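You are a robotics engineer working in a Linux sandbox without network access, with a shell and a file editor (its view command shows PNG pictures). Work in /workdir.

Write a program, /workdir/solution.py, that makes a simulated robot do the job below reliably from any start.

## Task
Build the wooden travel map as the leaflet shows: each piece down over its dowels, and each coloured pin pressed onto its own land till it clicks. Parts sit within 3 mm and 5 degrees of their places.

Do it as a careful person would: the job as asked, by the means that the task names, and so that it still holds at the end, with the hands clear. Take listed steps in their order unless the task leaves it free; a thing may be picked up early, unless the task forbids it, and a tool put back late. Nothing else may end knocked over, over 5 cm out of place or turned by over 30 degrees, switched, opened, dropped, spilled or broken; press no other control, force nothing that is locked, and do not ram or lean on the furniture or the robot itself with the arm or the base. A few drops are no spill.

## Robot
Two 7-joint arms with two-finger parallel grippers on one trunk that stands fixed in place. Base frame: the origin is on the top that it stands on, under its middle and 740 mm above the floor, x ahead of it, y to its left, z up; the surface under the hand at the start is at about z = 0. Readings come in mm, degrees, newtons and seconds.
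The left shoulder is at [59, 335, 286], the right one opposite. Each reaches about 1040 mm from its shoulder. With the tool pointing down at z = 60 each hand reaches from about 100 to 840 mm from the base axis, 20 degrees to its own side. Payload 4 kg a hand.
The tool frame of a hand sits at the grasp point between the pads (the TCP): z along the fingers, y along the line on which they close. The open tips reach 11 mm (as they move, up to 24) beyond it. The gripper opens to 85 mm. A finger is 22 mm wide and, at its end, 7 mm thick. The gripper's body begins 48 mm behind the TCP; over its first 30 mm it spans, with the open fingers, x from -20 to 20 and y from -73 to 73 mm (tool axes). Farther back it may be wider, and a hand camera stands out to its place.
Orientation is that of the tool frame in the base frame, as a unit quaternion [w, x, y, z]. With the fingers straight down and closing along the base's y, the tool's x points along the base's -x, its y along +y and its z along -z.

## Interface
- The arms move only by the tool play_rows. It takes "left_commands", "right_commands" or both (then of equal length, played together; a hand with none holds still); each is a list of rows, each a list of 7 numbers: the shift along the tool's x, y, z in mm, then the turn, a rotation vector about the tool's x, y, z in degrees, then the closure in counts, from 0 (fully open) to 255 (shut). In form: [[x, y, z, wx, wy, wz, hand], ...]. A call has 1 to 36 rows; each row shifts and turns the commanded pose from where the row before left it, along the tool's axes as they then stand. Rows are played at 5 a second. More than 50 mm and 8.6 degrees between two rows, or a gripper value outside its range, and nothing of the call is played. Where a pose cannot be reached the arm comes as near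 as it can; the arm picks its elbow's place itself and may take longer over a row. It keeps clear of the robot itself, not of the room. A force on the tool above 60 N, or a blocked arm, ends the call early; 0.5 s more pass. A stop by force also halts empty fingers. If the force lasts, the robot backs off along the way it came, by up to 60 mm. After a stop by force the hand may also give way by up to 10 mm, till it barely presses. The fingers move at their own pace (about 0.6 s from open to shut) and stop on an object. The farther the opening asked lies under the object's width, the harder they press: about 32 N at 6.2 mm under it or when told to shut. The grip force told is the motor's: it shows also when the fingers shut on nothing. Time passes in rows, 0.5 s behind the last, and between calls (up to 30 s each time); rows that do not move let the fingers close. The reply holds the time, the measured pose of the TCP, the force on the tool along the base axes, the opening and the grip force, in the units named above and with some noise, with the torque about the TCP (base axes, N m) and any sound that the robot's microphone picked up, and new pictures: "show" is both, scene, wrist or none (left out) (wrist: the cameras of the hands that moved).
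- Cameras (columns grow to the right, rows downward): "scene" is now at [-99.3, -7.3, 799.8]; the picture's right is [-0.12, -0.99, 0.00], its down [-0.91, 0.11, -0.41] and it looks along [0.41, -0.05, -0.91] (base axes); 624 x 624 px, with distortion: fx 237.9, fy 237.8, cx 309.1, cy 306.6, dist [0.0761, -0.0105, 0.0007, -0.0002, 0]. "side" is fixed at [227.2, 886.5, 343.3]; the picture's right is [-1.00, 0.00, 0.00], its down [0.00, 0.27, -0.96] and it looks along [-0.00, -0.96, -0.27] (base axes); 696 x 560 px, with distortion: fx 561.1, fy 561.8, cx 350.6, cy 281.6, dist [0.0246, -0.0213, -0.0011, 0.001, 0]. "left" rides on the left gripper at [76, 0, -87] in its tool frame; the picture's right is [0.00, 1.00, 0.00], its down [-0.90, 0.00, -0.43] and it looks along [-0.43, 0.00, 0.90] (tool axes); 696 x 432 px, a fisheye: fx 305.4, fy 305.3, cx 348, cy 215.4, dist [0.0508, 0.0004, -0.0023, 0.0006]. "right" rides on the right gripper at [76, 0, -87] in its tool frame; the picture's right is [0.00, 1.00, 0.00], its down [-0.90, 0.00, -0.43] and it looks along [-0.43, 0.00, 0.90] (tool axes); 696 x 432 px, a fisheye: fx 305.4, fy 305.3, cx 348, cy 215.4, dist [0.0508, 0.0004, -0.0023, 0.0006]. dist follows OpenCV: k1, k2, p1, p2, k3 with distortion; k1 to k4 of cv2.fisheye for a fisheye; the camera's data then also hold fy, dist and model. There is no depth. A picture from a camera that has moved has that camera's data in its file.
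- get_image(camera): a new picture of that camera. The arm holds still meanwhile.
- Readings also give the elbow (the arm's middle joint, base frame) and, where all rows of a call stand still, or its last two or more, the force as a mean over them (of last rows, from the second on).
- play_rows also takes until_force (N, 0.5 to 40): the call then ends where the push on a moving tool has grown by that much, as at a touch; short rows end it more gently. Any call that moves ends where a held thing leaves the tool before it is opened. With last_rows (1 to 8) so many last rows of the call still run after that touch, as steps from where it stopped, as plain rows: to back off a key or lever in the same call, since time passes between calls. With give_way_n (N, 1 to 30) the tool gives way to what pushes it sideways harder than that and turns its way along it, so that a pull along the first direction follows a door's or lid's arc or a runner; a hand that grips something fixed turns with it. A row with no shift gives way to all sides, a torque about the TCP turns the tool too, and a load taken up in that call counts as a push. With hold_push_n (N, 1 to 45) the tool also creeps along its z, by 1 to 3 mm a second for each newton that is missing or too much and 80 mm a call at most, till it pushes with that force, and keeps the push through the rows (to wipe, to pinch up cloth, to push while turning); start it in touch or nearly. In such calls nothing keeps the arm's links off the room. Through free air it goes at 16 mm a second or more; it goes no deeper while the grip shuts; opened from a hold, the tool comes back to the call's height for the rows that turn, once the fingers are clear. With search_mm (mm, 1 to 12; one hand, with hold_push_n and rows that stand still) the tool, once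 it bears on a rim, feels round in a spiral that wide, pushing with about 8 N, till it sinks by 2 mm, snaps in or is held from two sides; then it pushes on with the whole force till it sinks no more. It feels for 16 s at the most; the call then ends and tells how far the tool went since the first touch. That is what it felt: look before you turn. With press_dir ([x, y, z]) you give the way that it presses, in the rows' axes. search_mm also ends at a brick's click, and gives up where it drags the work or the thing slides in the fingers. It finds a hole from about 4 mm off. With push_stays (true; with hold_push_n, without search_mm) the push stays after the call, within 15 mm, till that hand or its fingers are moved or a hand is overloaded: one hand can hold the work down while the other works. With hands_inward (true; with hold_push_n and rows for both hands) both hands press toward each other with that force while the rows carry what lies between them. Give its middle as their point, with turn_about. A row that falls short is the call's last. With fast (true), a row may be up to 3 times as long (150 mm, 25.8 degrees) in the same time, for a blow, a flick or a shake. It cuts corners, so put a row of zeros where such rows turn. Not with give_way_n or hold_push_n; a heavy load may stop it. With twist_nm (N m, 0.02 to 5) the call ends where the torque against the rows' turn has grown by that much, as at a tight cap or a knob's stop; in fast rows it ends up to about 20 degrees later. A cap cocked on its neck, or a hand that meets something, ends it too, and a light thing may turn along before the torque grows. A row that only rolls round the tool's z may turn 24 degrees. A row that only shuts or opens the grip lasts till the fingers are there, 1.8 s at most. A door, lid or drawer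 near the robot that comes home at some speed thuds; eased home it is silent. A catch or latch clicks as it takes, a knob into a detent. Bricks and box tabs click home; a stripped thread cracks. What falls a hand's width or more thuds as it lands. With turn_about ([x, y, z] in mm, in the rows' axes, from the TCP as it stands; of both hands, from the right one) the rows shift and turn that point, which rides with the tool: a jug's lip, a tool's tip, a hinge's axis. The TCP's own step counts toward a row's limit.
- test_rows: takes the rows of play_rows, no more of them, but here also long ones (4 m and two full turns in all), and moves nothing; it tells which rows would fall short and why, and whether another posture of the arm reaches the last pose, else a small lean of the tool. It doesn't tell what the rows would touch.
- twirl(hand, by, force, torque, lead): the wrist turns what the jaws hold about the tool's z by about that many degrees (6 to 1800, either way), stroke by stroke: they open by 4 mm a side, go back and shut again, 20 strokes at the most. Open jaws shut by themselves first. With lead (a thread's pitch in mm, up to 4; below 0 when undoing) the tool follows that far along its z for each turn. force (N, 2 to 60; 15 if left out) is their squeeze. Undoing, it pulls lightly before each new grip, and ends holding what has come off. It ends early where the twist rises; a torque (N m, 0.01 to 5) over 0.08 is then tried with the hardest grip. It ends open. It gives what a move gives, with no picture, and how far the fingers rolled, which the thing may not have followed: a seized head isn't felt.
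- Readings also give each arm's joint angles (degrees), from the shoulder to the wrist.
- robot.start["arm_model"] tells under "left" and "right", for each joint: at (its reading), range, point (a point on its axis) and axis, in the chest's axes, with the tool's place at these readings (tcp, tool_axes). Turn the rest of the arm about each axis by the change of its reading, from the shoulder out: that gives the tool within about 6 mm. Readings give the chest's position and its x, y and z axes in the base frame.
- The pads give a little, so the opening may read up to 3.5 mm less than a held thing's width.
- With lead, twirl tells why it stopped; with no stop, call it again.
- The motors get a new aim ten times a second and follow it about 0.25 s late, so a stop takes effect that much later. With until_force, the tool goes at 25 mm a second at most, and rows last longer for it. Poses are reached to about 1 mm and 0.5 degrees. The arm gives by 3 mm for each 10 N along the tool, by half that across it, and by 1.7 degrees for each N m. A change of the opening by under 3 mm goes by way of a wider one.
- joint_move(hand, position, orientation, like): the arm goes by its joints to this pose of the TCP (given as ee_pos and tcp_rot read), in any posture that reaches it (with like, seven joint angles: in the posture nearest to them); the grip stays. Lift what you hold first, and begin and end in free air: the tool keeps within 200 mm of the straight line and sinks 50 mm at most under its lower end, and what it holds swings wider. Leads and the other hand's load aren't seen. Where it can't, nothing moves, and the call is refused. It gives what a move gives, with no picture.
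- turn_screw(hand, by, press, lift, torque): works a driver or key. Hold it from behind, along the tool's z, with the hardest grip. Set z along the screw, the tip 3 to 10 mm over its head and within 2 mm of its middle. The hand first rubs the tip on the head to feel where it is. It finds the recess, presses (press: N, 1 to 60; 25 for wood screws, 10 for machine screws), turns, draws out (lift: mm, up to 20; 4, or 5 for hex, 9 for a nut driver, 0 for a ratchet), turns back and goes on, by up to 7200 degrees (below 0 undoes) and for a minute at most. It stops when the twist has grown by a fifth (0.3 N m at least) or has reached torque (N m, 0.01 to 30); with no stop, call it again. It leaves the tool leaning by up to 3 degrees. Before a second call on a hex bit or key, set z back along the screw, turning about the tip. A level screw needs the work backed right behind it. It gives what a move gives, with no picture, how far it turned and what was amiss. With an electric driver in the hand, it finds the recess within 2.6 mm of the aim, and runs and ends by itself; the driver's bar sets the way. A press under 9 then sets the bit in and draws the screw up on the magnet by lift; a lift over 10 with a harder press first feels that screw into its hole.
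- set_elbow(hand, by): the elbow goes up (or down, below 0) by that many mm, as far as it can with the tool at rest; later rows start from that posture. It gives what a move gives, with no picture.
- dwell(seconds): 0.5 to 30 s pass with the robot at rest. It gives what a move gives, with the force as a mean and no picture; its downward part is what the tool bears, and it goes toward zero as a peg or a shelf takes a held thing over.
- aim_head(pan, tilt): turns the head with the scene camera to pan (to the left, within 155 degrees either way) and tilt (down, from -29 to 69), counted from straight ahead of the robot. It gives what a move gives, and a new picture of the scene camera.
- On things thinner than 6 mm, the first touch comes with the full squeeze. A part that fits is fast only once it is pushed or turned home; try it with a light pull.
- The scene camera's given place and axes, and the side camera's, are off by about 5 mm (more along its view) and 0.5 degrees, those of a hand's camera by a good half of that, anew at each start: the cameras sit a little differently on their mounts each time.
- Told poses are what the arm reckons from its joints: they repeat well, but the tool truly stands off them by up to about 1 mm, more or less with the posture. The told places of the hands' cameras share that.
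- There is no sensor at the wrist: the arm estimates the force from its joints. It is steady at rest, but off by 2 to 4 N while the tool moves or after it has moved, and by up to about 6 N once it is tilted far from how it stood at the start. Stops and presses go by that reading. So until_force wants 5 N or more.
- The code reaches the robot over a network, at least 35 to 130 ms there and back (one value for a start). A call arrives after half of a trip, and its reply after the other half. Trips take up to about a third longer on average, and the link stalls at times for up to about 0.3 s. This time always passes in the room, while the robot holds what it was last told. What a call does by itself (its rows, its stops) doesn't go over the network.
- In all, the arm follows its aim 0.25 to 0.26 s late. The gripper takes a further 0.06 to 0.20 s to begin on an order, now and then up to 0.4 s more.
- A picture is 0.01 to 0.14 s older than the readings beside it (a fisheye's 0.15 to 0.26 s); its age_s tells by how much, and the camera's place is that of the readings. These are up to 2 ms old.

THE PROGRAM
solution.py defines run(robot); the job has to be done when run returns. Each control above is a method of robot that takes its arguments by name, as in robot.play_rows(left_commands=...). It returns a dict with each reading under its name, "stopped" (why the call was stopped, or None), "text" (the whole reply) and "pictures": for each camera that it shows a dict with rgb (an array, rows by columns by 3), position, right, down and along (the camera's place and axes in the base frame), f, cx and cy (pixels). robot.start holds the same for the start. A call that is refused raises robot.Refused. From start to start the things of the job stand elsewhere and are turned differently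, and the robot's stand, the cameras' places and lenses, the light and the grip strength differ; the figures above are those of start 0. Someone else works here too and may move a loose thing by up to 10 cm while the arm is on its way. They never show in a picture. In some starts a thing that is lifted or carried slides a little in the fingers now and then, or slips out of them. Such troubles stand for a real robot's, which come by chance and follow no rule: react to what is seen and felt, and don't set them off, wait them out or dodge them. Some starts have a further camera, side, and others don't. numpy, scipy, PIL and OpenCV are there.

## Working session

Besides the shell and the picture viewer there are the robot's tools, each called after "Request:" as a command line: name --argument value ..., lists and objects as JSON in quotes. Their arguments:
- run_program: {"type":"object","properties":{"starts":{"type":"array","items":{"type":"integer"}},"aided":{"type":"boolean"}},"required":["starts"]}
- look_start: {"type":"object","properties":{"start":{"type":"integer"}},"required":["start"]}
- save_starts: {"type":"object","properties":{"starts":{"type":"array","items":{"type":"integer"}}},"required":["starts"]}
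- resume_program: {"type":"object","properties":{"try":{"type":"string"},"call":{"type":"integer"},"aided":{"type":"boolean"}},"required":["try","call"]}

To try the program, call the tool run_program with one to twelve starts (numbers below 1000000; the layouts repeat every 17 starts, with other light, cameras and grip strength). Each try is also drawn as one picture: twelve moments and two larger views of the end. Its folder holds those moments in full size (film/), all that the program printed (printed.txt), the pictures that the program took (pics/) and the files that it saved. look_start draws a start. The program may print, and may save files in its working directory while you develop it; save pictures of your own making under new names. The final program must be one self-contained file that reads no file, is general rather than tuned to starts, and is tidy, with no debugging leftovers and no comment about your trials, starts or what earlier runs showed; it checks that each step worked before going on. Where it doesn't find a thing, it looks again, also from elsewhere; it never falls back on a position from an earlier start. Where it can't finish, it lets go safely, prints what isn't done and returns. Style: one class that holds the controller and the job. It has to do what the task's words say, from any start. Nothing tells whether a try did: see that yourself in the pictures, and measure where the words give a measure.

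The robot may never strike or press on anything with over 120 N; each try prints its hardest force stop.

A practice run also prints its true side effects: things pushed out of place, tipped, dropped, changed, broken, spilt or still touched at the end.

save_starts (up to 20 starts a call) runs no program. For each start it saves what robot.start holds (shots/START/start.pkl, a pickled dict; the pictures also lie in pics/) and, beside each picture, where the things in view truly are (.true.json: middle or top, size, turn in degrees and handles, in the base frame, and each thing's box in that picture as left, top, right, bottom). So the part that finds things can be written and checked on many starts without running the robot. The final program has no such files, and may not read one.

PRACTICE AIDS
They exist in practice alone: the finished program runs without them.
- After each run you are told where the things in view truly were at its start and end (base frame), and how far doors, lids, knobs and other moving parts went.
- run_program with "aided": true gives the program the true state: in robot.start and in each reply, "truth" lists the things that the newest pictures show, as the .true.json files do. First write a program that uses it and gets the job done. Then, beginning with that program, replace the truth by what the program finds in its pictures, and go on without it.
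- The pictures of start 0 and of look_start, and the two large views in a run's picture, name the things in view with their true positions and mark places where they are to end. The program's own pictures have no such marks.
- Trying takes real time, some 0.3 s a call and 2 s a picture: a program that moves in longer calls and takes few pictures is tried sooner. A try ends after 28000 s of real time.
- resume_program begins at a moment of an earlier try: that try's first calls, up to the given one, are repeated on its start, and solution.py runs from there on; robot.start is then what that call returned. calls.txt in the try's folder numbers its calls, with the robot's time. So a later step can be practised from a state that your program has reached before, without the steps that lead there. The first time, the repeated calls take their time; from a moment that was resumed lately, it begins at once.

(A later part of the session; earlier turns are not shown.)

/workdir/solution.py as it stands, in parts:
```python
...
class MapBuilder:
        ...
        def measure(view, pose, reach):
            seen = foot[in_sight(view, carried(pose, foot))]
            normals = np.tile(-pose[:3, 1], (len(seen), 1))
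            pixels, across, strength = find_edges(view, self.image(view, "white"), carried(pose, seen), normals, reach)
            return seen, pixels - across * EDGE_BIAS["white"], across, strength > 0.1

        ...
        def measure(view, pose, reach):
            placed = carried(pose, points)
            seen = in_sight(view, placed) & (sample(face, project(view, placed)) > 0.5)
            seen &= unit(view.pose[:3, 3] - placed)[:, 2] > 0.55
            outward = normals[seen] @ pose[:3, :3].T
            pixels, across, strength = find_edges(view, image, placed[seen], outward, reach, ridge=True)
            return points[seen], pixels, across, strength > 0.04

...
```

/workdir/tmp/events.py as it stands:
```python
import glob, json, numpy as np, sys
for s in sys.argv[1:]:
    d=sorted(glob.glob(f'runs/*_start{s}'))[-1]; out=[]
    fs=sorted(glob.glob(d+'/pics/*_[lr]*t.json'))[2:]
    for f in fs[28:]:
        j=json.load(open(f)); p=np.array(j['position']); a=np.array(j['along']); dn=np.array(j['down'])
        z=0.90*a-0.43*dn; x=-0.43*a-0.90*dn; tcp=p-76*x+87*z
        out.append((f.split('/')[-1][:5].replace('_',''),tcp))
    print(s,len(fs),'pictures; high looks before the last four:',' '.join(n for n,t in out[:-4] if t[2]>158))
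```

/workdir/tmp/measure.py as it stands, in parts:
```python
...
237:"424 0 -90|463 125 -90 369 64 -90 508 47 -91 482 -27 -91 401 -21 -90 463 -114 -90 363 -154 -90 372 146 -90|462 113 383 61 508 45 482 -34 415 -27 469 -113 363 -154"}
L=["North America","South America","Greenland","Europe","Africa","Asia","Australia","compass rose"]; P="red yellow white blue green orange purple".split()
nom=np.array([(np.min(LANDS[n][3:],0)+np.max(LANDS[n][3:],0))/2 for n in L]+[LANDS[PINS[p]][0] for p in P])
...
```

Request:
run_program --starts '[306,310,315,317,319,1004,2008,3012,40006,50004,60022,700023]'

```text
start 306: the program ran to its end; ended at 707 s after 368 calls; force stops 0; side effects: none; picture: runs/030_start306/film.png
truly, at the start (base frame, mm): map board middle [422.0, -15.0, 12.0], turned -90.0 degrees; north america piece middle [248.0, -421.0, 15.0], turned -60.0 degrees; south america piece middle [399.0, -281.0, 15.0], turned -71.0 degrees; greenland piece middle [184.0, -238.0, 15.0], turned -93.0 degrees; europe piece middle [124.0, -62.0, 15.0], turned 37.0 degrees; africa piece middle [315.0, 326.0, 15.0], turned 77.0 degrees; asia piece middle [466.0, 324.0, 15.0], turned -97.0 degrees; australia piece middle [432.0, -404.0, 15.0], turned -79.0 degrees; compass rose middle [615.0, -319.0, 11.0], turned -87.0 degrees; red map pin middle [168.0, 233.0, 14.0], turned 0.0 degrees; yellow map pin middle [312.0, -271.0, 14.0], turned -6.0 degrees; white map pin middle [206.0, 281.0, 14.0], turned 135.0 degrees; blue map pin middle [246.0, 1.0, 20.0], turned 119.0 degrees; green map pin middle [231.0, 135.0, 14.0], turned -55.0 degrees; orange map pin middle [284.0, -315.0, 14.0], turned -4.0 degrees; purple map pin middle [271.0, -186.0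, 20.0], turned -79.0 degrees
truly, at the end (base frame, mm): map board middle [422.0, -15.0, 12.0], turned -90.0 degrees; north america piece middle [460.0, 111.0, 30.0], turned -90.0 degrees; south america piece middle [366.0, 49.0, 30.0], turned -90.0 degrees; greenland piece middle [505.0, 33.0, 30.0], turned -89.0 degrees; europe piece middle [481.0, -40.0, 30.0], turned -90.0 degrees; africa piece middle [399.0, -36.0, 30.0], turned -90.0 degrees; asia piece middle [463.0, -128.0, 30.0], turned -89.0 degrees; australia piece middle [364.0, -171.0, 30.0], turned -90.0 degrees; compass rose middle [369.0, 130.0, 26.0], turned -90.0 degrees; red map pin middle [458.0, 100.0, 50.0], turned -2.0 degrees; yellow map pin middle [380.0, 46.0, 50.0], turned -9.0 degrees; white map pin middle [505.0, 31.0, 50.0], turned 133.0 degrees; blue map pin middle [482.0, -47.0, 50.0], turned 116.0 degrees; green map pin middle [413.0, -42.0, 50.0], turned -53.0 degrees; orange map pin middle [468.0, -127.0, 50.0], turned 0.0 degrees; purple map pin middle [364.0, -171.0, 50.0], turned -81.0 degrees
The map is built.

start 310: the program ran to its end; ended at 702 s after 358 calls; force stops 0; side effects: none; picture: runs/030_start310/film.png
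truly, at the start (base frame, mm): map board middle [405.0, 100.0, 12.0], turned -92.0 degrees; north america piece middle [348.0, -218.0, 15.0], turned -178.0 degrees; south america piece middle [189.0, -351.0, 15.0], turned -52.0 degrees; greenland piece middle [502.0, -178.0, 15.0], turned 124.0 degrees; europe piece middle [279.0, 362.0, 15.0], turned -162.0 degrees; africa piece middle [265.0, 478.0, 15.0], turned 46.0 degrees; asia piece middle [440.0, 472.0, 15.0], turned -72.0 degrees; australia piece middle [547.0, -339.0, 15.0], turned 128.0 degrees; compass rose middle [226.0, -202.0, 11.0], turned -153.0 degrees; red map pin middle [140.0, 126.0, 14.0], turned 11.0 degrees; yellow map pin middle [114.0, -29.0, 14.0], turned -22.0 degrees; white map pin middle [138.0, 45.0, 14.0], turned 12.0 degrees; blue map pin middle [214.0, -110.0, 14.0], turned 19.0 degrees; green map pin middle [123.0, 87.0, 14.0], turned -24.0 degrees; orange map pin middle [62.0, -112.0, 14.0], turned 124.0 degrees; purple map pin middle [129.0, -97.0, 14.0], turned 118.0 degrees
truly, at the end (base frame, mm): map board middle [405.0, 100.0, 12.0], turned -92.0 degrees; north america piece middle [449.0, 223.0, 30.0], turned -92.0 degrees; south america piece middle [350.0, 166.0, 30.0], turned -93.0 degrees; greenland piece middle [490.0, 143.0, 30.0], turned -92.0 degrees; europe piece middle [461.0, 70.0, 30.0], turned -92.0 degrees; africa piece middle [381.0, 78.0, 30.0], turned -92.0 degrees; asia piece middle [440.0, -15.0, 30.0], turned -92.0 degrees; australia piece middle [339.0, -53.0, 30.0], turned -92.0 degrees; compass rose middle [357.0, 246.0, 26.0], turned -93.0 degrees; red map pin middle [448.0, 212.0, 50.0], turned 10.0 degrees; yellow map pin middle [364.0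, 162.0, 50.0], turned -20.0 degrees; white map pin middle [490.0, 141.0, 50.0], turned 12.0 degrees; blue map pin middle [461.0, 63.0, 50.0], turned 18.0 degrees; green map pin middle [394.0, 71.0, 50.0], turned -26.0 degrees; orange map pin middle [446.0, -14.0, 50.0], turned 128.0 degrees; purple map pin middle [339.0, -53.0, 50.0], turned 116.0 degrees
The map is built.

start 315: the program ran to its end; ended at 704 s after 353 calls; force stops 0; side effects: none; picture: runs/030_start315/film.png
truly, at the start (base frame, mm): map board middle [417.0, -123.0, 12.0], turned -89.0 degrees; north america piece middle [159.0, -448.0, 15.0], turned -72.0 degrees; south america piece middle [471.0, -382.0, 15.0], turned -90.0 degrees; greenland piece middle [312.0, -487.0, 15.0], turned 82.0 degrees; europe piece middle [486.0, 240.0, 15.0], turned 75.0 degrees; africa piece middle [366.0, 197.0, 15.0], turned -170.0 degrees; asia piece middle [625.0, 276.0, 15.0], turned -16.0 degrees; australia piece middle [476.0, -483.0, 15.0], turned 117.0 degrees; compass rose middle [565.0, -425.0, 11.0], turned 180.0 degrees; red map pin middle [155.0, -308.0, 14.0], turned -134.0 degrees; yellow map pin middle [166.0, -4.0, 14.0], turned 107.0 degrees; white map pin middle [203.0, -285.0, 14.0], turned 157.0 degrees; blue map pin middle [570.0, -177.0, 14.0], turned -87.0 degrees; green map pin middle [196.0, 228.0, 14.0], turned 64.0 degrees; orange map pin middle [569.0, -28.0, 14.0], turned 46.0 degrees; purple map pin middle [245.0, 21.0, 20.0], turned -65.0 degrees
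truly, at the end (base frame, mm): map board middle [417.0, -123.0, 12.0], turned -89.0 degrees; north america piece middle [454.0, 3.0, 30.0], turned -90.0 degrees; south america piece middle [361.0, -59.0, 30.0], turned -89.0 degrees; greenland piece middle [500.0, -76.0, 30.0], turned -90.0 degrees; europe piece middle [474.0, -149.0, 30.0], turned -89.0 degrees; africa piece middle [393.0, -144.0, 30.0], turned -89.0 degrees; asia piece middle [458.0, -237.0, 30.0], turned -89.0 degrees; australia piece middle [359.0, -278.0, 30.0], turned -89.0 degrees; compass rose middle [362.0, 22.0, 26.0], turned -89.0 degrees; red map pin middle [452.0, -9.0, 50.0], turned -137.0 degrees; yellow map pin middle [375.0, -62.0, 50.0], turned 103.0 degrees; white map pin middle [500.0, -78.0, 50.0], turned 158.0 degrees; blue map pin middle [475.0, -156.0, 50.0], turned -87.0 degrees; green map pin middle [407.0, -150.0, 50.0], turned 67.0 degrees; orange map pin middle [464.0, -236.0, 50.0], turned 37.0 degrees; purple map pin middle [359.0, -278.0, 50.0], turned -68.0 degrees
The map is built.

start 317: the program ran to its end; ended at 766 s after 390 calls; force stops 0; side effects: none; picture: runs/030_start317/film.png
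truly, at the start (base frame, mm): map board middle [451.0, 131.0, 12.0], turned 87.0 degrees; north america piece middle [112.0, -178.0, 15.0], turned 26.0 degrees; south america piece middle [403.0, -174.0, 15.0], turned 102.0 degrees; greenland piece middle [561.0, -312.0, 15.0], turned 59.0 degrees; europe piece middle [132.0, 46.0, 15.0], turned 65.0 degrees; africa piece middle [281.0, 559.0, 15.0], turned 152.0 degrees; asia piece middle [513.0, 441.0, 15.0], turned 175.0 degrees; australia piece middle [341.0, -399.0, 15.0], turned -163.0 degrees; compass rose middle [627.0, -221.0, 11.0], turned -86.0 degrees; red map pin middle [305.0, 461.0, 14.0], turned -61.0 degrees; yellow map pin middle [231.0, 81.0, 14.0], turned -160.0 degrees; white map pin middle [205.0, 228.0, 14.0], turned 128.0 degrees; blue map pin middle [288.0, 71.0, 20.0], turned 69.0 degrees; green map pin middle [267.0, -33.0, 20.0], turned -54.0 degrees; orange map pin middle [278.0, 386.0, 14.0], turned -57.0 degrees; purple map pin middle [445.0, -106.0, 14.0], turned 122.0 degrees
truly, at the end (base frame, mm): map board middle [451.0, 131.0, 12.0], turned 87.0 degrees; north america piece middle [406.0, 7.0, 30.0], turned 87.0 degrees; south america piece middle [503.0, 64.0, 30.0], turned 89.0 degrees; greenland piece middle [365.0, 89.0, 30.0], turned 87.0 degrees; europe piece middle [395.0, 160.0, 30.0], turned 87.0 degrees; africa piece middle [477.0, 150.0, 30.0], turned 87.0 degrees; asia piece middle [418.0, 246.0, 30.0], turned 87.0 degrees; australia piece middle [519.0, 282.0, 30.0], turned 88.0 degrees; compass rose middle [497.0, -16.0, 26.0], turned 87.0 degrees; red map pin middle [408.0, 19.0, 50.0], turned -63.0 degrees; yellow map pin middle [489.0, 68.0, 50.0],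 turned -164.0 degrees; white map pin middle [365.0, 91.0, 50.0], turned 131.0 degrees; blue map pin middle [394.0, 167.0, 50.0], turned 73.0 degrees; green map pin middle [464.0, 157.0, 50.0], turned -52.0 degrees; orange map pin middle [413.0, 245.0, 50.0], turned -61.0 degrees; purple map pin middle [519.0, 282.0, 50.0], turned 120.0 degrees
Lost hold of the compass rose piece.
The map is built.

start 319: the program ran to its end; ended at 885 s after 439 calls; force stops 0; side effects: none; picture: runs/030_start319/film.png
truly, at the start (base frame, mm): map board middle [360.0, 54.0, 12.0], turned -89.0 degrees; north america piece middle [361.0, -331.0, 15.0], turned -82.0 degrees; south america piece middle [618.0, -177.0, 15.0], turned 161.0 degrees; greenland piece middle [262.0, -225.0, 15.0], turned 89.0 degrees; europe piece middle [174.0, 305.0, 15.0], turned -33.0 degrees; africa piece middle [205.0, 537.0, 15.0], turned 71.0 degrees; asia piece middle [396.0, 452.0, 15.0], turned 65.0 degrees; australia piece middle [244.0, -340.0, 15.0], turned -3.0 degrees; compass rose middle [578.0, -370.0, 11.0], turned -73.0 degrees; red map pin middle [183.0, 163.0, 20.0], turned -162.0 degrees; yellow map pin middle [143.0, 58.0, 14.0], turned 161.0 degrees; white map pin middle [129.0, 140.0, 14.0], turned 169.0 degrees; blue map pin middle [142.0, -65.0, 14.0], turned 105.0 degrees; green map pin middle [146.0, 3.0, 14.0], turned 160.0 degrees; orange map pin middle [136.0, -251.0, 14.0], turned -31.0 degrees; purple map pin middle [70.0, 75.0, 14.0], turned -139.0 degrees
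truly, at the end (base frame, mm): map board middle [354.0, 55.0, 12.0], turned -91.0 degrees; north america piece middle [396.0, 180.0, 30.0], turned -91.0 degrees; south america piece middle [299.0, 120.0, 30.0], turned -90.0 degrees; greenland piece middle [438.0, 102.0, 30.0], turned -91.0 degrees; europe piece middle [412.0, 28.0, 30.0], turned -91.0 degrees; africa piece middle [331.0, 35.0, 30.0], turned -91.0 degrees; asia piece middle [392.0, -60.0, 30.0], turned -91.0 degrees; australia piece middle [293.0, -99.0, 30.0], turned -89.0 degrees; compass rose middle [304.0, 201.0, 26.0], turned -90.0 degrees; red map pin middle [394.0, 169.0, 50.0], turned -161.0 degrees; yellow map pin middle [313.0, 117.0, 50.0], turned 158.0 degrees; white map pin middle [438.0, 100.0, 50.0], turned 166.0 degrees; blue map pin middle [413.0, 21.0, 50.0], turned 108.0 degrees; green map pin middle [344.0, 29.0, 50.0], turned 161.0 degrees; orange map pin middle [398.0, -59.0, 50.0], turned -33.0 degrees; purple map pin middle [293.0, -98.0, 50.0], turned -139.0 degrees
Lost hold of the North America piece.
The map is built.

start 1004: the program ran to its end; ended at 726 s after 386 calls; force stops 0; side effects: none; picture: runs/030_start1004/film.png
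truly, at the start (base frame, mm): map board middle [427.0, -5.0, 12.0], turned -90.0 degrees; north america piece middle [217.0, -296.0, 15.0], turned -139.0 degrees; south america piece middle [348.0, -278.0, 15.0], turned 178.0 degrees; greenland piece middle [427.0, -383.0, 15.0], turned 142.0 degrees; europe piece middle [143.0, 234.0, 15.0], turned -75.0 degrees; africa piece middle [182.0, 444.0, 15.0], turned 47.0 degrees; asia piece middle [426.0, 399.0, 15.0], turned 0.0 degrees; australia piece middle [669.0, -416.0, 15.0], turned 58.0 degrees; compass rose middle [558.0, -346.0, 11.0], turned -46.0 degrees; red map pin middle [579.0, 61.0, 14.0], turned 176.0 degrees; yellow map pin middle [161.0, 164.0, 14.0], turned 143.0 degrees; white map pin middle [444.0, 253.0, 14.0], turned -39.0 degrees; blue map pin middle [145.0, -133.0, 14.0], turned -34.0 degrees; green map pin middle [218.0, 214.0, 14.0], turned 45.0 degrees; orange map pin middle [192.0, -186.0, 14.0], turned 20.0 degrees; purple map pin middle [162.0, -43.0, 14.0], turned 92.0 degrees
truly, at the end (base frame, mm): map board middle [427.0, -5.0, 12.0], turned -90.0 degrees; north america piece middle [467.0, 120.0, 30.0], turned -90.0 degrees; south america piece middle [371.0, 59.0, 30.0], turned -90.0 degrees; greenland piece middle [511.0, 42.0, 30.0], turned -89.0 degrees; europe piece middle [485.0, -32.0, 30.0], turned -90.0 degrees; africa piece middle [404.0, -26.0, 30.0], turned -90.0 degrees; asia piece middle [467.0, -120.0, 30.0], turned -90.0 degrees; australia piece middle [367.0, -159.0, 30.0], turned -89.0 degrees; compass rose middle [375.0, 140.0, 26.0], turned -90.0 degrees; red map pin middle [465.0, 108.0, 50.0], turned 172.0 degrees; yellow map pin middle [386.0,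 56.0, 50.0], turned 140.0 degrees; white map pin middle [511.0, 40.0, 50.0], turned -36.0 degrees; blue map pin middle [486.0, -39.0, 50.0], turned -35.0 degrees; green map pin middle [418.0, -33.0, 50.0], turned 46.0 degrees; orange map pin middle [472.0, -119.0, 50.0], turned 17.0 degrees; purple map pin middle [367.0, -159.0, 50.0], turned 92.0 degrees
The map is built.

start 2008: the program ran to its end; ended at 724 s after 373 calls; force stops 0; side effects: none; picture: runs/030_start2008/film.png
truly, at the start (base frame, mm): map board middle [413.0, 8.0, 12.0], turned -88.0 degrees; north america piece middle [76.0, -205.0, 15.0], turned -98.0 degrees; south america piece middle [349.0, -251.0, 15.0], turned -92.0 degrees; greenland piece middle [333.0, -347.0, 15.0], turned 52.0 degrees; europe piece middle [296.0, 316.0, 15.0], turned 168.0 degrees; africa piece middle [214.0, 427.0, 15.0], turned 50.0 degrees; asia piece middle [493.0, 351.0, 15.0], turned 62.0 degrees; australia piece middle [526.0, -418.0, 15.0], turned -164.0 degrees; compass rose middle [466.0, -314.0, 11.0], turned -130.0 degrees; red map pin middle [571.0, -21.0, 14.0], turned -58.0 degrees; yellow map pin middle [132.0, 13.0, 14.0], turned -140.0 degrees; white map pin middle [192.0, -10.0, 14.0], turned -136.0 degrees; blue map pin middle [108.0, 112.0, 14.0], turned 172.0 degrees; green map pin middle [113.0, -46.0, 14.0], turned 153.0 degrees; orange map pin middle [191.0, -52.0, 14.0], turned -73.0 degrees; purple map pin middle [415.0, -490.0, 14.0], turned -42.0 degrees
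truly, at the end (base frame, mm): map board middle [413.0, 8.0, 12.0], turned -88.0 degrees; north america piece middle [447.0, 135.0, 30.0], turned -88.0 degrees; south america piece middle [353.0, 69.0, 30.0], turned -88.0 degrees; greenland piece middle [495.0, 59.0, 30.0], turned -89.0 degrees; europe piece middle [471.0, -15.0, 30.0], turned -88.0 degrees; africa piece middle [390.0, -14.0, 30.0], turned -88.0 degrees; asia piece middle [456.0, -104.0, 30.0], turned -88.0 degrees; australia piece middle [359.0, -149.0, 30.0], turned -88.0 degrees; compass rose middle [355.0, 151.0, 26.0], turned -88.0 degrees; red map pin middle [446.0, 123.0, 50.0], turned -50.0 degrees; yellow map pin middle [368.0, 67.0, 50.0], turned -139.0 degrees; white map pin middle [495.0, 57.0, 50.0], turned -134.0 degrees; blue map pin middle [472.0, -22.0, 50.0], turned 176.0 degrees; green map pin middle [404.0, -20.0, 50.0], turned 149.0 degrees; orange map pin middle [461.0, -103.0, 50.0], turned -68.0 degrees; purple map pin middle [359.0, -149.0, 50.0], turned -39.0 degrees
The map is built.

start 3012: the program ran to its end; ended at 779 s after 392 calls; force stops 0; side effects: none; picture: runs/030_start3012/film.png
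truly, at the start (base frame, mm): map board middle [419.0, -26.0, 12.0], turned -89.0 degrees; north america piece middle [207.0, -363.0, 15.0], turned 2.0 degrees; south america piece middle [438.0, -326.0, 15.0], turned -132.0 degrees; greenland piece middle [303.0, -520.0, 15.0], turned 20.0 degrees; europe piece middle [144.0, 26.0, 15.0], turned -54.0 degrees; africa piece middle [213.0, 348.0, 15.0], turned 88.0 degrees; asia piece middle [535.0, 310.0, 15.0], turned 72.0 degrees; australia piece middle [501.0, -516.0, 15.0], turned -172.0 degrees; compass rose middle [599.0, -420.0, 11.0], turned 89.0 degrees; red map pin middle [133.0, -120.0, 14.0], turned 125.0 degrees; yellow map pin middle [307.0, -347.0, 14.0], turned -83.0 degrees; white map pin middle [263.0, -5.0, 20.0], turned 9.0 degrees; blue map pin middle [153.0, 103.0, 14.0], turned 170.0 degrees; green map pin middle [294.0, 207.0, 14.0], turned 50.0 degrees; orange map pin middle [168.0, -47.0, 14.0], turned 44.0 degrees; purple map pin middle [318.0, -300.0, 14.0], turned -32.0 degrees
truly, at the end (base frame, mm): map board middle [419.0, -27.0, 12.0], turned -89.0 degrees; north america piece middle [455.0, 100.0, 30.0], turned -89.0 degrees; south america piece middle [362.0, 36.0, 30.0], turned -87.0 degrees; greenland piece middle [501.0, 24.0, 30.0], turned -89.0 degrees; europe piece middle [478.0, -51.0, 30.0], turned -89.0 degrees; africa piece middle [396.0, -48.0, 30.0], turned -88.0 degrees; asia piece middle [461.0, -139.0, 30.0], turned -89.0 degrees; australia piece middle [363.0, -183.0, 30.0], turned -89.0 degrees; compass rose middle [362.0, 117.0, 26.0], turned -88.0 degrees; red map pin middle [453.0, 88.0, 50.0], turned 125.0 degrees; yellow map pin middle [376.0, 34.0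, 50.0], turned -95.0 degrees; white map pin middle [501.0, 21.0, 50.0], turned 10.0 degrees; blue map pin middle [479.0, -58.0, 50.0], turned 168.0 degrees; green map pin middle [410.0, -54.0, 50.0], turned 51.0 degrees; orange map pin middle [466.0, -137.0, 50.0], turned 47.0 degrees; purple map pin middle [363.0, -183.0, 50.0], turned -29.0 degrees
Lost hold of the Greenland piece.
Lost hold of the South America piece.
The map is built.

start 40006: the program ran to its end; ended at 742 s after 363 calls; force stops 0; side effects: none; picture: runs/030_start40006/film.png
truly, at the start (base frame, mm): map board middle [437.0, 97.0, 12.0], turned -81.0 degrees; north america piece middle [277.0, -254.0, 15.0], turned -92.0 degrees; south america piece middle [668.0, -202.0, 15.0], turned 96.0 degrees; greenland piece middle [394.0, -294.0, 15.0], turned -4.0 degrees; europe piece middle [199.0, 440.0, 15.0], turned 118.0 degrees; africa piece middle [188.0, 553.0, 15.0], turned -80.0 degrees; asia piece middle [558.0, 465.0, 15.0], turned 64.0 degrees; australia piece middle [491.0, -357.0, 15.0], turned 150.0 degrees; compass rose middle [502.0, -194.0, 11.0], turned -55.0 degrees; red map pin middle [152.0, 109.0, 14.0], turned 5.0 degrees; yellow map pin middle [144.0, -173.0, 14.0], turned -173.0 degrees; white map pin middle [155.0, 193.0, 14.0], turned 17.0 degrees; blue map pin middle [115.0, 169.0, 14.0], turned 70.0 degrees; green map pin middle [236.0, 333.0, 14.0], turned -20.0 degrees; orange map pin middle [169.0, 59.0, 14.0], turned -131.0 degrees; purple map pin middle [134.0, 1.0, 14.0], turned 116.0 degrees
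truly, at the end (base frame, mm): map board middle [437.0, 97.0, 12.0], turned -81.0 degrees; north america piece middle [456.0, 226.0, 30.0], turned -80.0 degrees; south america piece middle [371.0, 151.0, 30.0], turned -81.0 degrees; greenland piece middle [512.0, 156.0, 30.0], turned -79.0 degrees; europe piece middle [499.0, 81.0, 30.0], turned -81.0 degrees; africa piece middle [417.0, 72.0, 30.0], turned -81.0 degrees; asia piece middle [495.0, -9.0, 30.0], turned -81.0 degrees; australia piece middle [402.0, -65.0, 30.0], turned -80.0 degrees; compass rose middle [362.0, 232.0, 26.0], turned -82.0 degrees; red map pin middle [456.0, 215.0, 50.0], turned 2.0 degrees; yellow map pin middle [386.0, 150.0, 50.0], turned -175.0 degrees; white map pin middle [513.0, 154.0, 50.0], turned 16.0 degrees; blue map pin middle [501.0, 75.0, 50.0], turned 68.0 degrees; green map pin middle [432.0, 68.0, 50.0], turned -20.0 degrees; orange map pin middle [500.0, -8.0, 50.0], turned -128.0 degrees; purple map pin middle [402.0, -65.0, 50.0], turned 114.0 degrees
The map is built.

start 50004: the program ran to its end; ended at 707 s after 351 calls; force stops 0; side effects: none; picture: runs/030_start50004/film.png
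truly, at the start (base frame, mm): map board middle [426.0, 116.0, 12.0], turned -87.0 degrees; north america piece middle [295.0, -235.0, 15.0], turned -161.0 degrees; south america piece middle [438.0, -260.0, 15.0], turned -71.0 degrees; greenland piece middle [503.0, -382.0, 15.0], turned 168.0 degrees; europe piece middle [172.0, 136.0, 15.0], turned -144.0 degrees; africa piece middle [320.0, 411.0, 15.0], turned 46.0 degrees; asia piece middle [583.0, 456.0, 15.0], turned 21.0 degrees; australia piece middle [459.0, -147.0, 15.0], turned 91.0 degrees; compass rose middle [619.0, -204.0, 11.0], turned -75.0 degrees; red map pin middle [100.0, 4.0, 14.0], turned -63.0 degrees; yellow map pin middle [203.0, -39.0, 14.0], turned 17.0 degrees; white map pin middle [141.0, 296.0, 14.0], turned -83.0 degrees; blue map pin middle [181.0, 60.0, 14.0], turned -132.0 degrees; green map pin middle [182.0, 458.0, 14.0], turned -8.0 degrees; orange map pin middle [163.0, 216.0, 14.0], turned 143.0 degrees; purple map pin middle [244.0, -141.0, 14.0], turned -6.0 degrees
truly, at the end (base frame, mm): map board middle [427.0, 116.0, 12.0], turned -87.0 degrees; north america piece middle [458.0, 243.0, 30.0], turned -87.0 degrees; south america piece middle [367.0, 177.0, 30.0], turned -87.0 degrees; greenland piece middle [508.0, 167.0, 30.0], turned -87.0 degrees; europe piece middle [485.0, 92.0, 30.0], turned -86.0 degrees; africa piece middle [404.0, 93.0, 30.0], turned -87.0 degrees; asia piece middle [472.0, 3.0, 30.0], turned -87.0 degrees; australia piece middle [375.0, -42.0, 30.0], turned -87.0 degrees; compass rose middle [367.0, 257.0, 26.0], turned -87.0 degrees; red map pin middle [457.0, 231.0, 50.0], turned -61.0 degrees; yellow map pin middle [381.0, 174.0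, 50.0], turned 18.0 degrees; white map pin middle [508.0, 164.0, 50.0], turned -95.0 degrees; blue map pin middle [486.0, 85.0, 50.0], turned -128.0 degrees; green map pin middle [418.0, 87.0, 50.0], turned -5.0 degrees; orange map pin middle [477.0, 5.0, 50.0], turned 147.0 degrees; purple map pin middle [375.0, -42.0, 50.0], turned -5.0 degrees
The map is built.

start 60022: the program ran to its end; ended at 695 s after 365 calls; force stops 0; side effects: none; picture: runs/030_start60022/film.png
truly, at the start (base frame, mm): map board middle [406.0, 103.0, 12.0], turned -90.0 degrees; north america piece middle [383.0, -239.0, 15.0], turned 26.0 degrees; south america piece middle [245.0, -401.0, 15.0], turned -126.0 degrees; greenland piece middle [133.0, -211.0, 15.0], turned -152.0 degrees; europe piece middle [225.0, 243.0, 15.0], turned -87.0 degrees; africa piece middle [127.0, 464.0, 15.0], turned -45.0 degrees; asia piece middle [482.0, 400.0, 15.0], turned -178.0 degrees; australia piece middle [352.0, -361.0, 15.0], turned 81.0 degrees; compass rose middle [603.0, -360.0, 11.0], turned -160.0 degrees; red map pin middle [267.0, -178.0, 14.0], turned 78.0 degrees; yellow map pin middle [82.0, 34.0, 14.0], turned -21.0 degrees; white map pin middle [109.0, 184.0, 14.0], turned 114.0 degrees; blue map pin middle [279.0, -242.0, 14.0], turned 66.0 degrees; green map pin middle [207.0, 310.0, 14.0], turned -141.0 degrees; orange map pin middle [250.0, 116.0, 14.0], turned -81.0 degrees; purple map pin middle [454.0, -385.0, 14.0], turned -173.0 degrees
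truly, at the end (base frame, mm): map board middle [406.0, 103.0, 12.0], turned -90.0 degrees; north america piece middle [445.0, 228.0, 30.0], turned -90.0 degrees; south america piece middle [350.0, 166.0, 30.0], turned -90.0 degrees; greenland piece middle [489.0, 149.0, 30.0], turned -91.0 degrees; europe piece middle [464.0, 75.0, 30.0], turned -90.0 degrees; africa piece middle [382.0, 81.0, 30.0], turned -90.0 degrees; asia piece middle [444.0, -12.0, 30.0], turned -90.0 degrees; australia piece middle [345.0, -52.0, 30.0], turned -89.0 degrees; compass rose middle [353.0, 248.0, 26.0], turned -90.0 degrees; red map pin middle [443.0, 216.0, 50.0], turned 78.0 degrees; yellow map pin middle [365.0, 163.0, 50.0], turned -51.0 degrees; white map pin middle [489.0, 147.0, 50.0], turned 116.0 degrees; blue map pin middle [465.0, 69.0, 50.0], turned 66.0 degrees; green map pin middle [396.0, 74.0, 50.0], turned -141.0 degrees; orange map pin middle [450.0, -10.0, 50.0], turned -82.0 degrees; purple map pin middle [345.0, -52.0, 50.0], turned -174.0 degrees
The map is built.

start 700023: the program ran to its end; ended at 735 s after 394 calls; force stops 0; side effects: none; picture: runs/030_start700023/film.png
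truly, at the start (base frame, mm): map board middle [376.0, 151.0, 12.0], turned -90.0 degrees; north america piece middle [57.0, -183.0, 15.0], turned -97.0 degrees; south america piece middle [551.0, -261.0, 15.0], turned -6.0 degrees; greenland piece middle [455.0, -370.0, 15.0], turned 68.0 degrees; europe piece middle [167.0, 417.0, 15.0], turned -76.0 degrees; africa piece middle [321.0, 537.0, 15.0], turned 21.0 degrees; asia piece middle [499.0, 562.0, 15.0], turned -113.0 degrees; australia piece middle [184.0, -191.0, 15.0], turned -178.0 degrees; compass rose middle [396.0, -108.0, 11.0], turned -69.0 degrees; red map pin middle [306.0, -113.0, 14.0], turned 116.0 degrees; yellow map pin middle [89.0, 222.0, 14.0], turned 44.0 degrees; white map pin middle [83.0, 8.0, 14.0], turned 4.0 degrees; blue map pin middle [129.0, 138.0, 14.0], turned -124.0 degrees; green map pin middle [453.0, 388.0, 14.0], turned 40.0 degrees; orange map pin middle [409.0, 390.0, 14.0], turned -42.0 degrees; purple map pin middle [227.0, -116.0, 14.0], turned -42.0 degrees
truly, at the end (base frame, mm): map board middle [376.0, 151.0, 12.0], turned -90.0 degrees; north america piece middle [415.0, 277.0, 30.0], turned -90.0 degrees; south america piece middle [320.0, 215.0, 30.0], turned -90.0 degrees; greenland piece middle [459.0, 199.0, 30.0], turned -90.0 degrees; europe piece middle [434.0, 124.0, 30.0], turned -90.0 degrees; africa piece middle [351.0, 130.0, 30.0], turned -89.0 degrees; asia piece middle [414.0, 37.0, 30.0], turned -90.0 degrees; australia piece middle [316.0, -4.0, 30.0], turned -90.0 degrees; compass rose middle [323.0, 297.0, 26.0], turned -89.0 degrees; red map pin middle [413.0, 266.0, 50.0], turned 118.0 degrees; yellow map pin middle [335.0, 212.0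, 50.0], turned 40.0 degrees; white map pin middle [459.0, 197.0, 50.0], turned -49.0 degrees; blue map pin middle [434.0, 117.0, 50.0], turned -123.0 degrees; green map pin middle [365.0, 124.0, 50.0], turned 38.0 degrees; orange map pin middle [420.0, 38.0, 50.0], turned -40.0 degrees; purple map pin middle [316.0, -4.0, 50.0], turned -41.0 degrees
The map is built.
```

```bash
cd /workdir; cmp solution.py runs/030_start306/solution.py && cmp solution.py tmp/final_v3.py && echo "solution.py is the file that ran"; grep -n -E "self\.log|open\(|pickle|truth|^class |^import |^from |print\(" solution.py; python3 - <<'E'
s=open('tmp/measure.py').read()
i=s.index('D={'); j=s.index('L=["North')
D='''D={306:"422 -15 -90|460 111 -90 366 49 -90 505 33 -89 481 -40 -90 399 -36 -90 463 -128 -89 364 -171 -90 369 130 -90|458 100 380 46 505 31 482 -47 413 -42 468 -127 364 -171",
310:"405 100 -92|449 223 -92 350 166 -93 490 143 -92 461 70 -92 381 78 -92 440 -15 -92 339 -53 -92 357 246 -93|448 212 364 162 490 141 461 63 394 71 446 -14 339 -53",
315:"417 -123 -89|454 3 -90 361 -59 -89 500 -76 -90 474 -149 -89 393 -144 -89 458 -237 -89 359 -278 -89 362 22 -89|452 -9 375 -62 500 -78 475 -156 407 -150 464 -236 359 -278",
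317:"451 131 87|406 7 87 503 64 89 365 89 87 395 160 87 477 150 87 418 246 87 519 282 88 497 -16 87|408 19 489 68 365 91 394 167 464 157 413 245 519 282",
319:"354 55 -91|396 180 -91 299 120 -90 438 102 -91 412 28 -91 331 35 -91 392 -60 -91 293 -99 -89 304 201 -90|394 169 313 117 438 100 413 21 344 29 398 -59 293 -98",
1004:"427 -5 -90|467 120 -90 371 59 -90 511 42 -89 485 -32 -90 404 -26 -90 467 -120 -90 367 -159 -89 375 140 -90|465 108 386 56 511 40 486 -39 418 -33 472 -119 367 -159",
2008:"413 8 -88|447 135 -88 353 69 -88 495 59 -89 471 -15 -88 390 -14 -88 456 -104 -88 359 -149 -88 355 151 -88|446 123 368 67 495 57 472 -22 404 -20 461 -103 359 -149",
3012:"419 -27 -89|455 100 -89 362 36 -87 501 24 -89 478 -51 -89 396 -48 -88 461 -139 -89 363 -183 -89 362 117 -88|453 88 376 34 501 21 479 -58 410 -54 466 -137 363 -183",
40006:"437 97 -81|456 226 -80 371 151 -81 512 156 -79 499 81 -81 417 72 -81 495 -9 -81 402 -65 -80 362 232 -82|456 215 386 150 513 154 501 75 432 68 500 -8 402 -65",
50004:"427 116 -87|458 243 -87 367 177 -87 508 167 -87 485 92 -86 404 93 -87 472 3 -87 375 -42 -87 367 257 -87|457 231 381 174 508 164 486 85 418 87 477 5 375 -42",
60022:"406 103 -90|445 228 -90 350 166 -90 489 149 -91 464 75 -90 382 81 -90 444 -12 -90 345 -52 -89 353 248 -90|443 216 365 163 489 147 465 69 396 74 450 -10 345 -52",
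700023:"376 151 -90|415 277 -90 320 215 -90 459 199 -90 434 124 -90 351 130 -89 414 37 -90 316 -4 -90 323 297 -89|413 266 335 212 459 197 434 117 365 124 420 38 316 -4"}
'''
open('tmp/measure2.py','w').write(s[:i]+D+s[j:])
E
python3 tmp/measure2.py; python3 tmp/events.py 306 310 315 317 319 1004 2008 3012 40006 50004 60022 700023
```

```text
solution.py is the file that ran
5:import itertools
6:from functools import partial
7:from types import SimpleNamespace
9:import cv2
10:import numpy as np
11:from scipy import ndimage
12:from scipy.optimize import least_squares
13:from scipy.spatial.transform import Rotation
450:class MapBuilder:
1132:            print(f"Lost hold of {title(self.held.name)}.")
1404:        print("Not done: " + ", ".join(missing) if missing else "The map is built.")
306 pieces 2.4 mm 1 deg, pins 2.5 mm
310 pieces 1.9 mm 1 deg, pins 2.3 mm
315 pieces 1.8 mm 1 deg, pins 1.6 mm
317 pieces 1.1 mm 2 deg, pins 1.7 mm
319 pieces 1.8 mm 2 deg, pins 2.0 mm
1004 pieces 1.4 mm 1 deg, pins 1.5 mm
2008 pieces 1.9 mm 1 deg, pins 1.3 mm
3012 pieces 2.7 mm 2 deg, pins 1.7 mm
40006 pieces 1.4 mm 2 deg, pins 1.9 mm
50004 pieces 1.6 mm 1 deg, pins 1.6 mm
60022 pieces 2.1 mm 1 deg, pins 1.6 mm
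700023 pieces 1.6 mm 1 deg, pins 1.3 mm
306 89 pictures; high looks before the last four: 230r 232r 235r 345l 355l 362l 370l 379l 388l 398l
310 84 pictures; high looks before the last four: 337l 345l 352l 361l 368l 377l 386l
315 84 pictures; high looks before the last four: 334r 344r 353r 361r 368r 376r 383r
317 93 pictures; high looks before the last four: 111r 114r 116r 234r 236r 239r 370l 378l 386l 395l 403l 411l 418l
319 104 pictures; high looks before the last four: 099r 101r 104r 192l 194l 199r 201r 205l 207l 210l 310r 313r 315r 421r 431r 440r 449r 457r 465r 474r
1004 89 pictures; high looks before the last four: 334l 336l 341r 361l 370l 379l 388l 397l 406l 415l
2008 84 pictures; high looks before the last four: 351r 360r 370r 379r 387r 396r 405r
3012 95 pictures; high looks before the last four: 118r 120r 122r 204r 206r 208r 210r 367l 376l 384l 393l 402l 412l 421l
40006 89 pictures; high looks before the last four: 305r 307r 310r 342l 351l 358l 366l 374l 384l 393l
50004 84 pictures; high looks before the last four: 330l 339l 346l 353l 361l 369l 379l
60022 84 pictures; high looks before the last four: 340r 350r 359r 368r 377r 386r 396r
700023 90 pictures; high looks before the last four: 080r 082r 085r 088r 093r 095r 369l 377l 387r 396r 406r 415r 425r
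```

View /workdir/runs/030_start319/film.png

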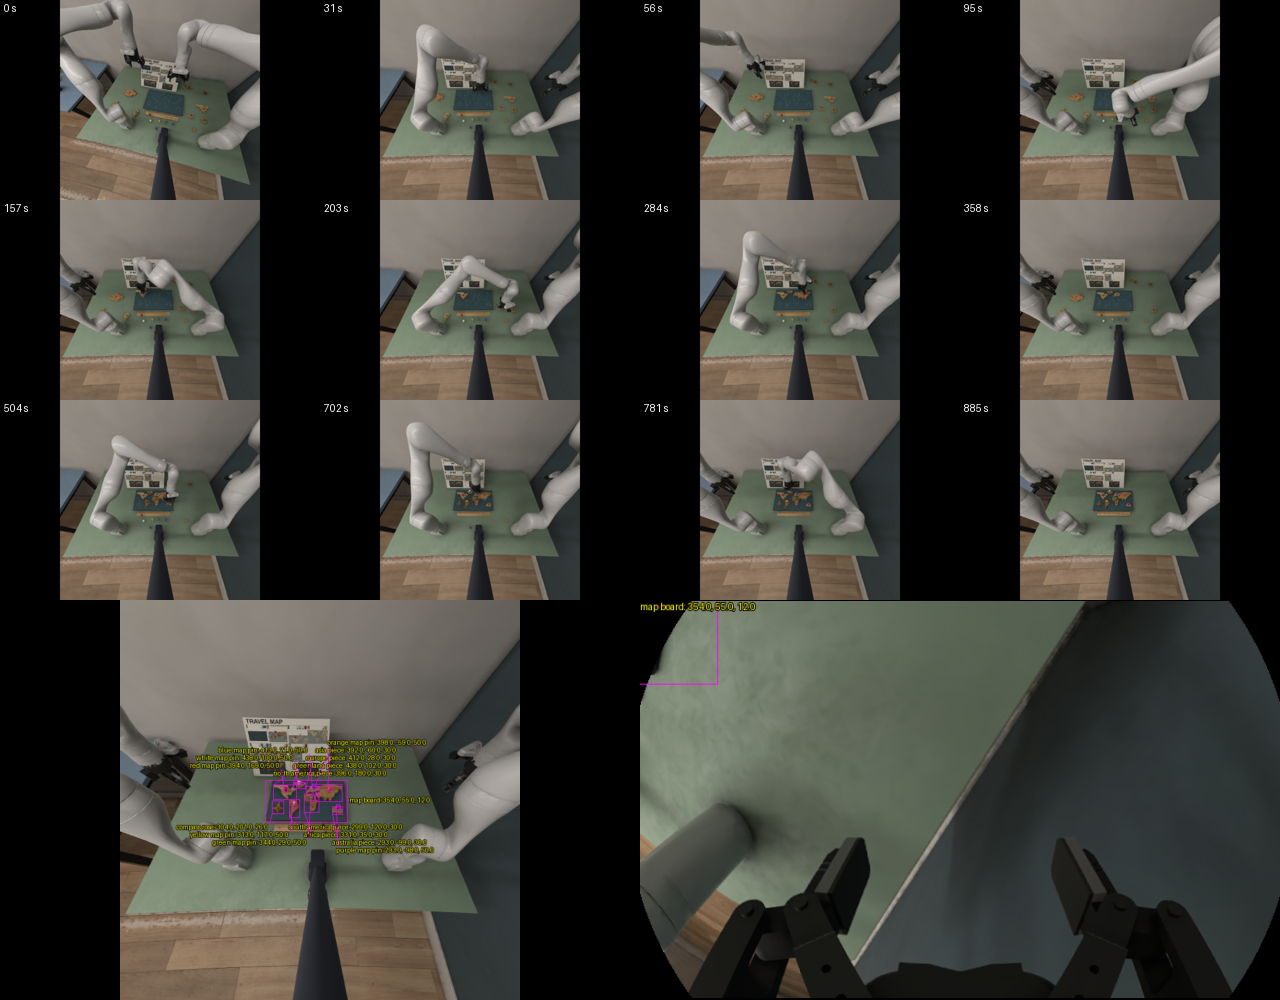

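```bash
cd /workdir && for f in runs/030_*/solution.py; do cmp solution.py "$f" && echo "same as $f"; done; python3 -m py_compile solution.py && echo compiles; wc solution.py; echo "classes/defs at top level:"; grep -nE '^(class|def) ' solution.py; echo "file or truth access:"; grep -nE 'open\(|imread|imwrite|np\.load|np\.save|pickle|truth' solution.py || echo none; for d in runs/030_*; do echo "== $d"; tail -n 3 "$d/printed.txt"; done
```

```text
same as runs/030_start1004/solution.py
same as runs/030_start2008/solution.py
same as runs/030_start3012/solution.py
same as runs/030_start306/solution.py
same as runs/030_start310/solution.py
same as runs/030_start315/solution.py
same as runs/030_start317/solution.py
same as runs/030_start319/solution.py
same as runs/030_start40006/solution.py
same as runs/030_start50004/solution.py
same as runs/030_start60022/solution.py
same as runs/030_start700023/solution.py
compiles
 1408  9512 76435 solution.py
classes/defs at top level:
84:def title(name):
88:def unit(v):
92:def frame(position=(0, 0, 0), yaw=0, pitch=0, roll=0):
103:def tool(point, yaw=0, pitch=0, roll=0, back=0):
111:def step_pose(step):
118:def step_between(a, b):
124:def carried(pose, points):
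129:def at_height(points, z):
133:def grid(*axes):
137:def wrapped(angle):
141:def angle_about(a, b, axis):
145:def border(corners, spacing, trim=1.5):
156:def piece_rim(name, spacing, eye=(0, 0, 1e3)):
163:def hole_rims(name):
169:def behind_ball(eye, points, centre, radius):
175:def pin_surface():
188:def through_pin(eye, points):
195:def settled(name, pose):
203:def middle(pose):
208:def extent(name):
213:def lifted(pose, height):
217:def backed(pose, distance):
221:def posture(hand, pose):
241:def strain(hand, pose):
250:def hand_shape(opening):
261:def tilt(pose):
266:def piece_grasps(handle):
276:def pin_grasps(pose, ground):
307:def rod(a, b, radius):
314:def clearance(poses, balls, obstacles, bounds=WORKSPACE):
328:def project(view, points):
341:def rays(view, pixels):
347:def sample(image, pixels):
352:def blur(image, sigma):
356:def colours(view):
361:def balanced(inside):
366:def match(view, image, plane, reach, points, weights, yaws, cell):
383:def behind_fingers(view, points):
396:def in_sight(view, points):
403:def find_edges(view, image, points, normals, reach, ridge=False):
422:def fit(measure, views, pose, slack, reaches, expected=None):
450:class MapBuilder:
1407:def run(robot):
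file or truth access:
none
== runs/030_start1004
The map is built.
== runs/030_start2008
The map is built.
== runs/030_start3012
Lost hold of the Greenland piece.
Lost hold of the South America piece.
The map is built.
== runs/030_start306
The map is built.
== runs/030_start310
The map is built.
== runs/030_start315
The map is built.
== runs/030_start317
Lost hold of the compass rose piece.
The map is built.
== runs/030_start319
Lost hold of the North America piece.
The map is built.
== runs/030_start40006
The map is built.
== runs/030_start50004
The map is built.
== runs/030_start60022
The map is built.
== runs/030_start700023
The map is built.
```

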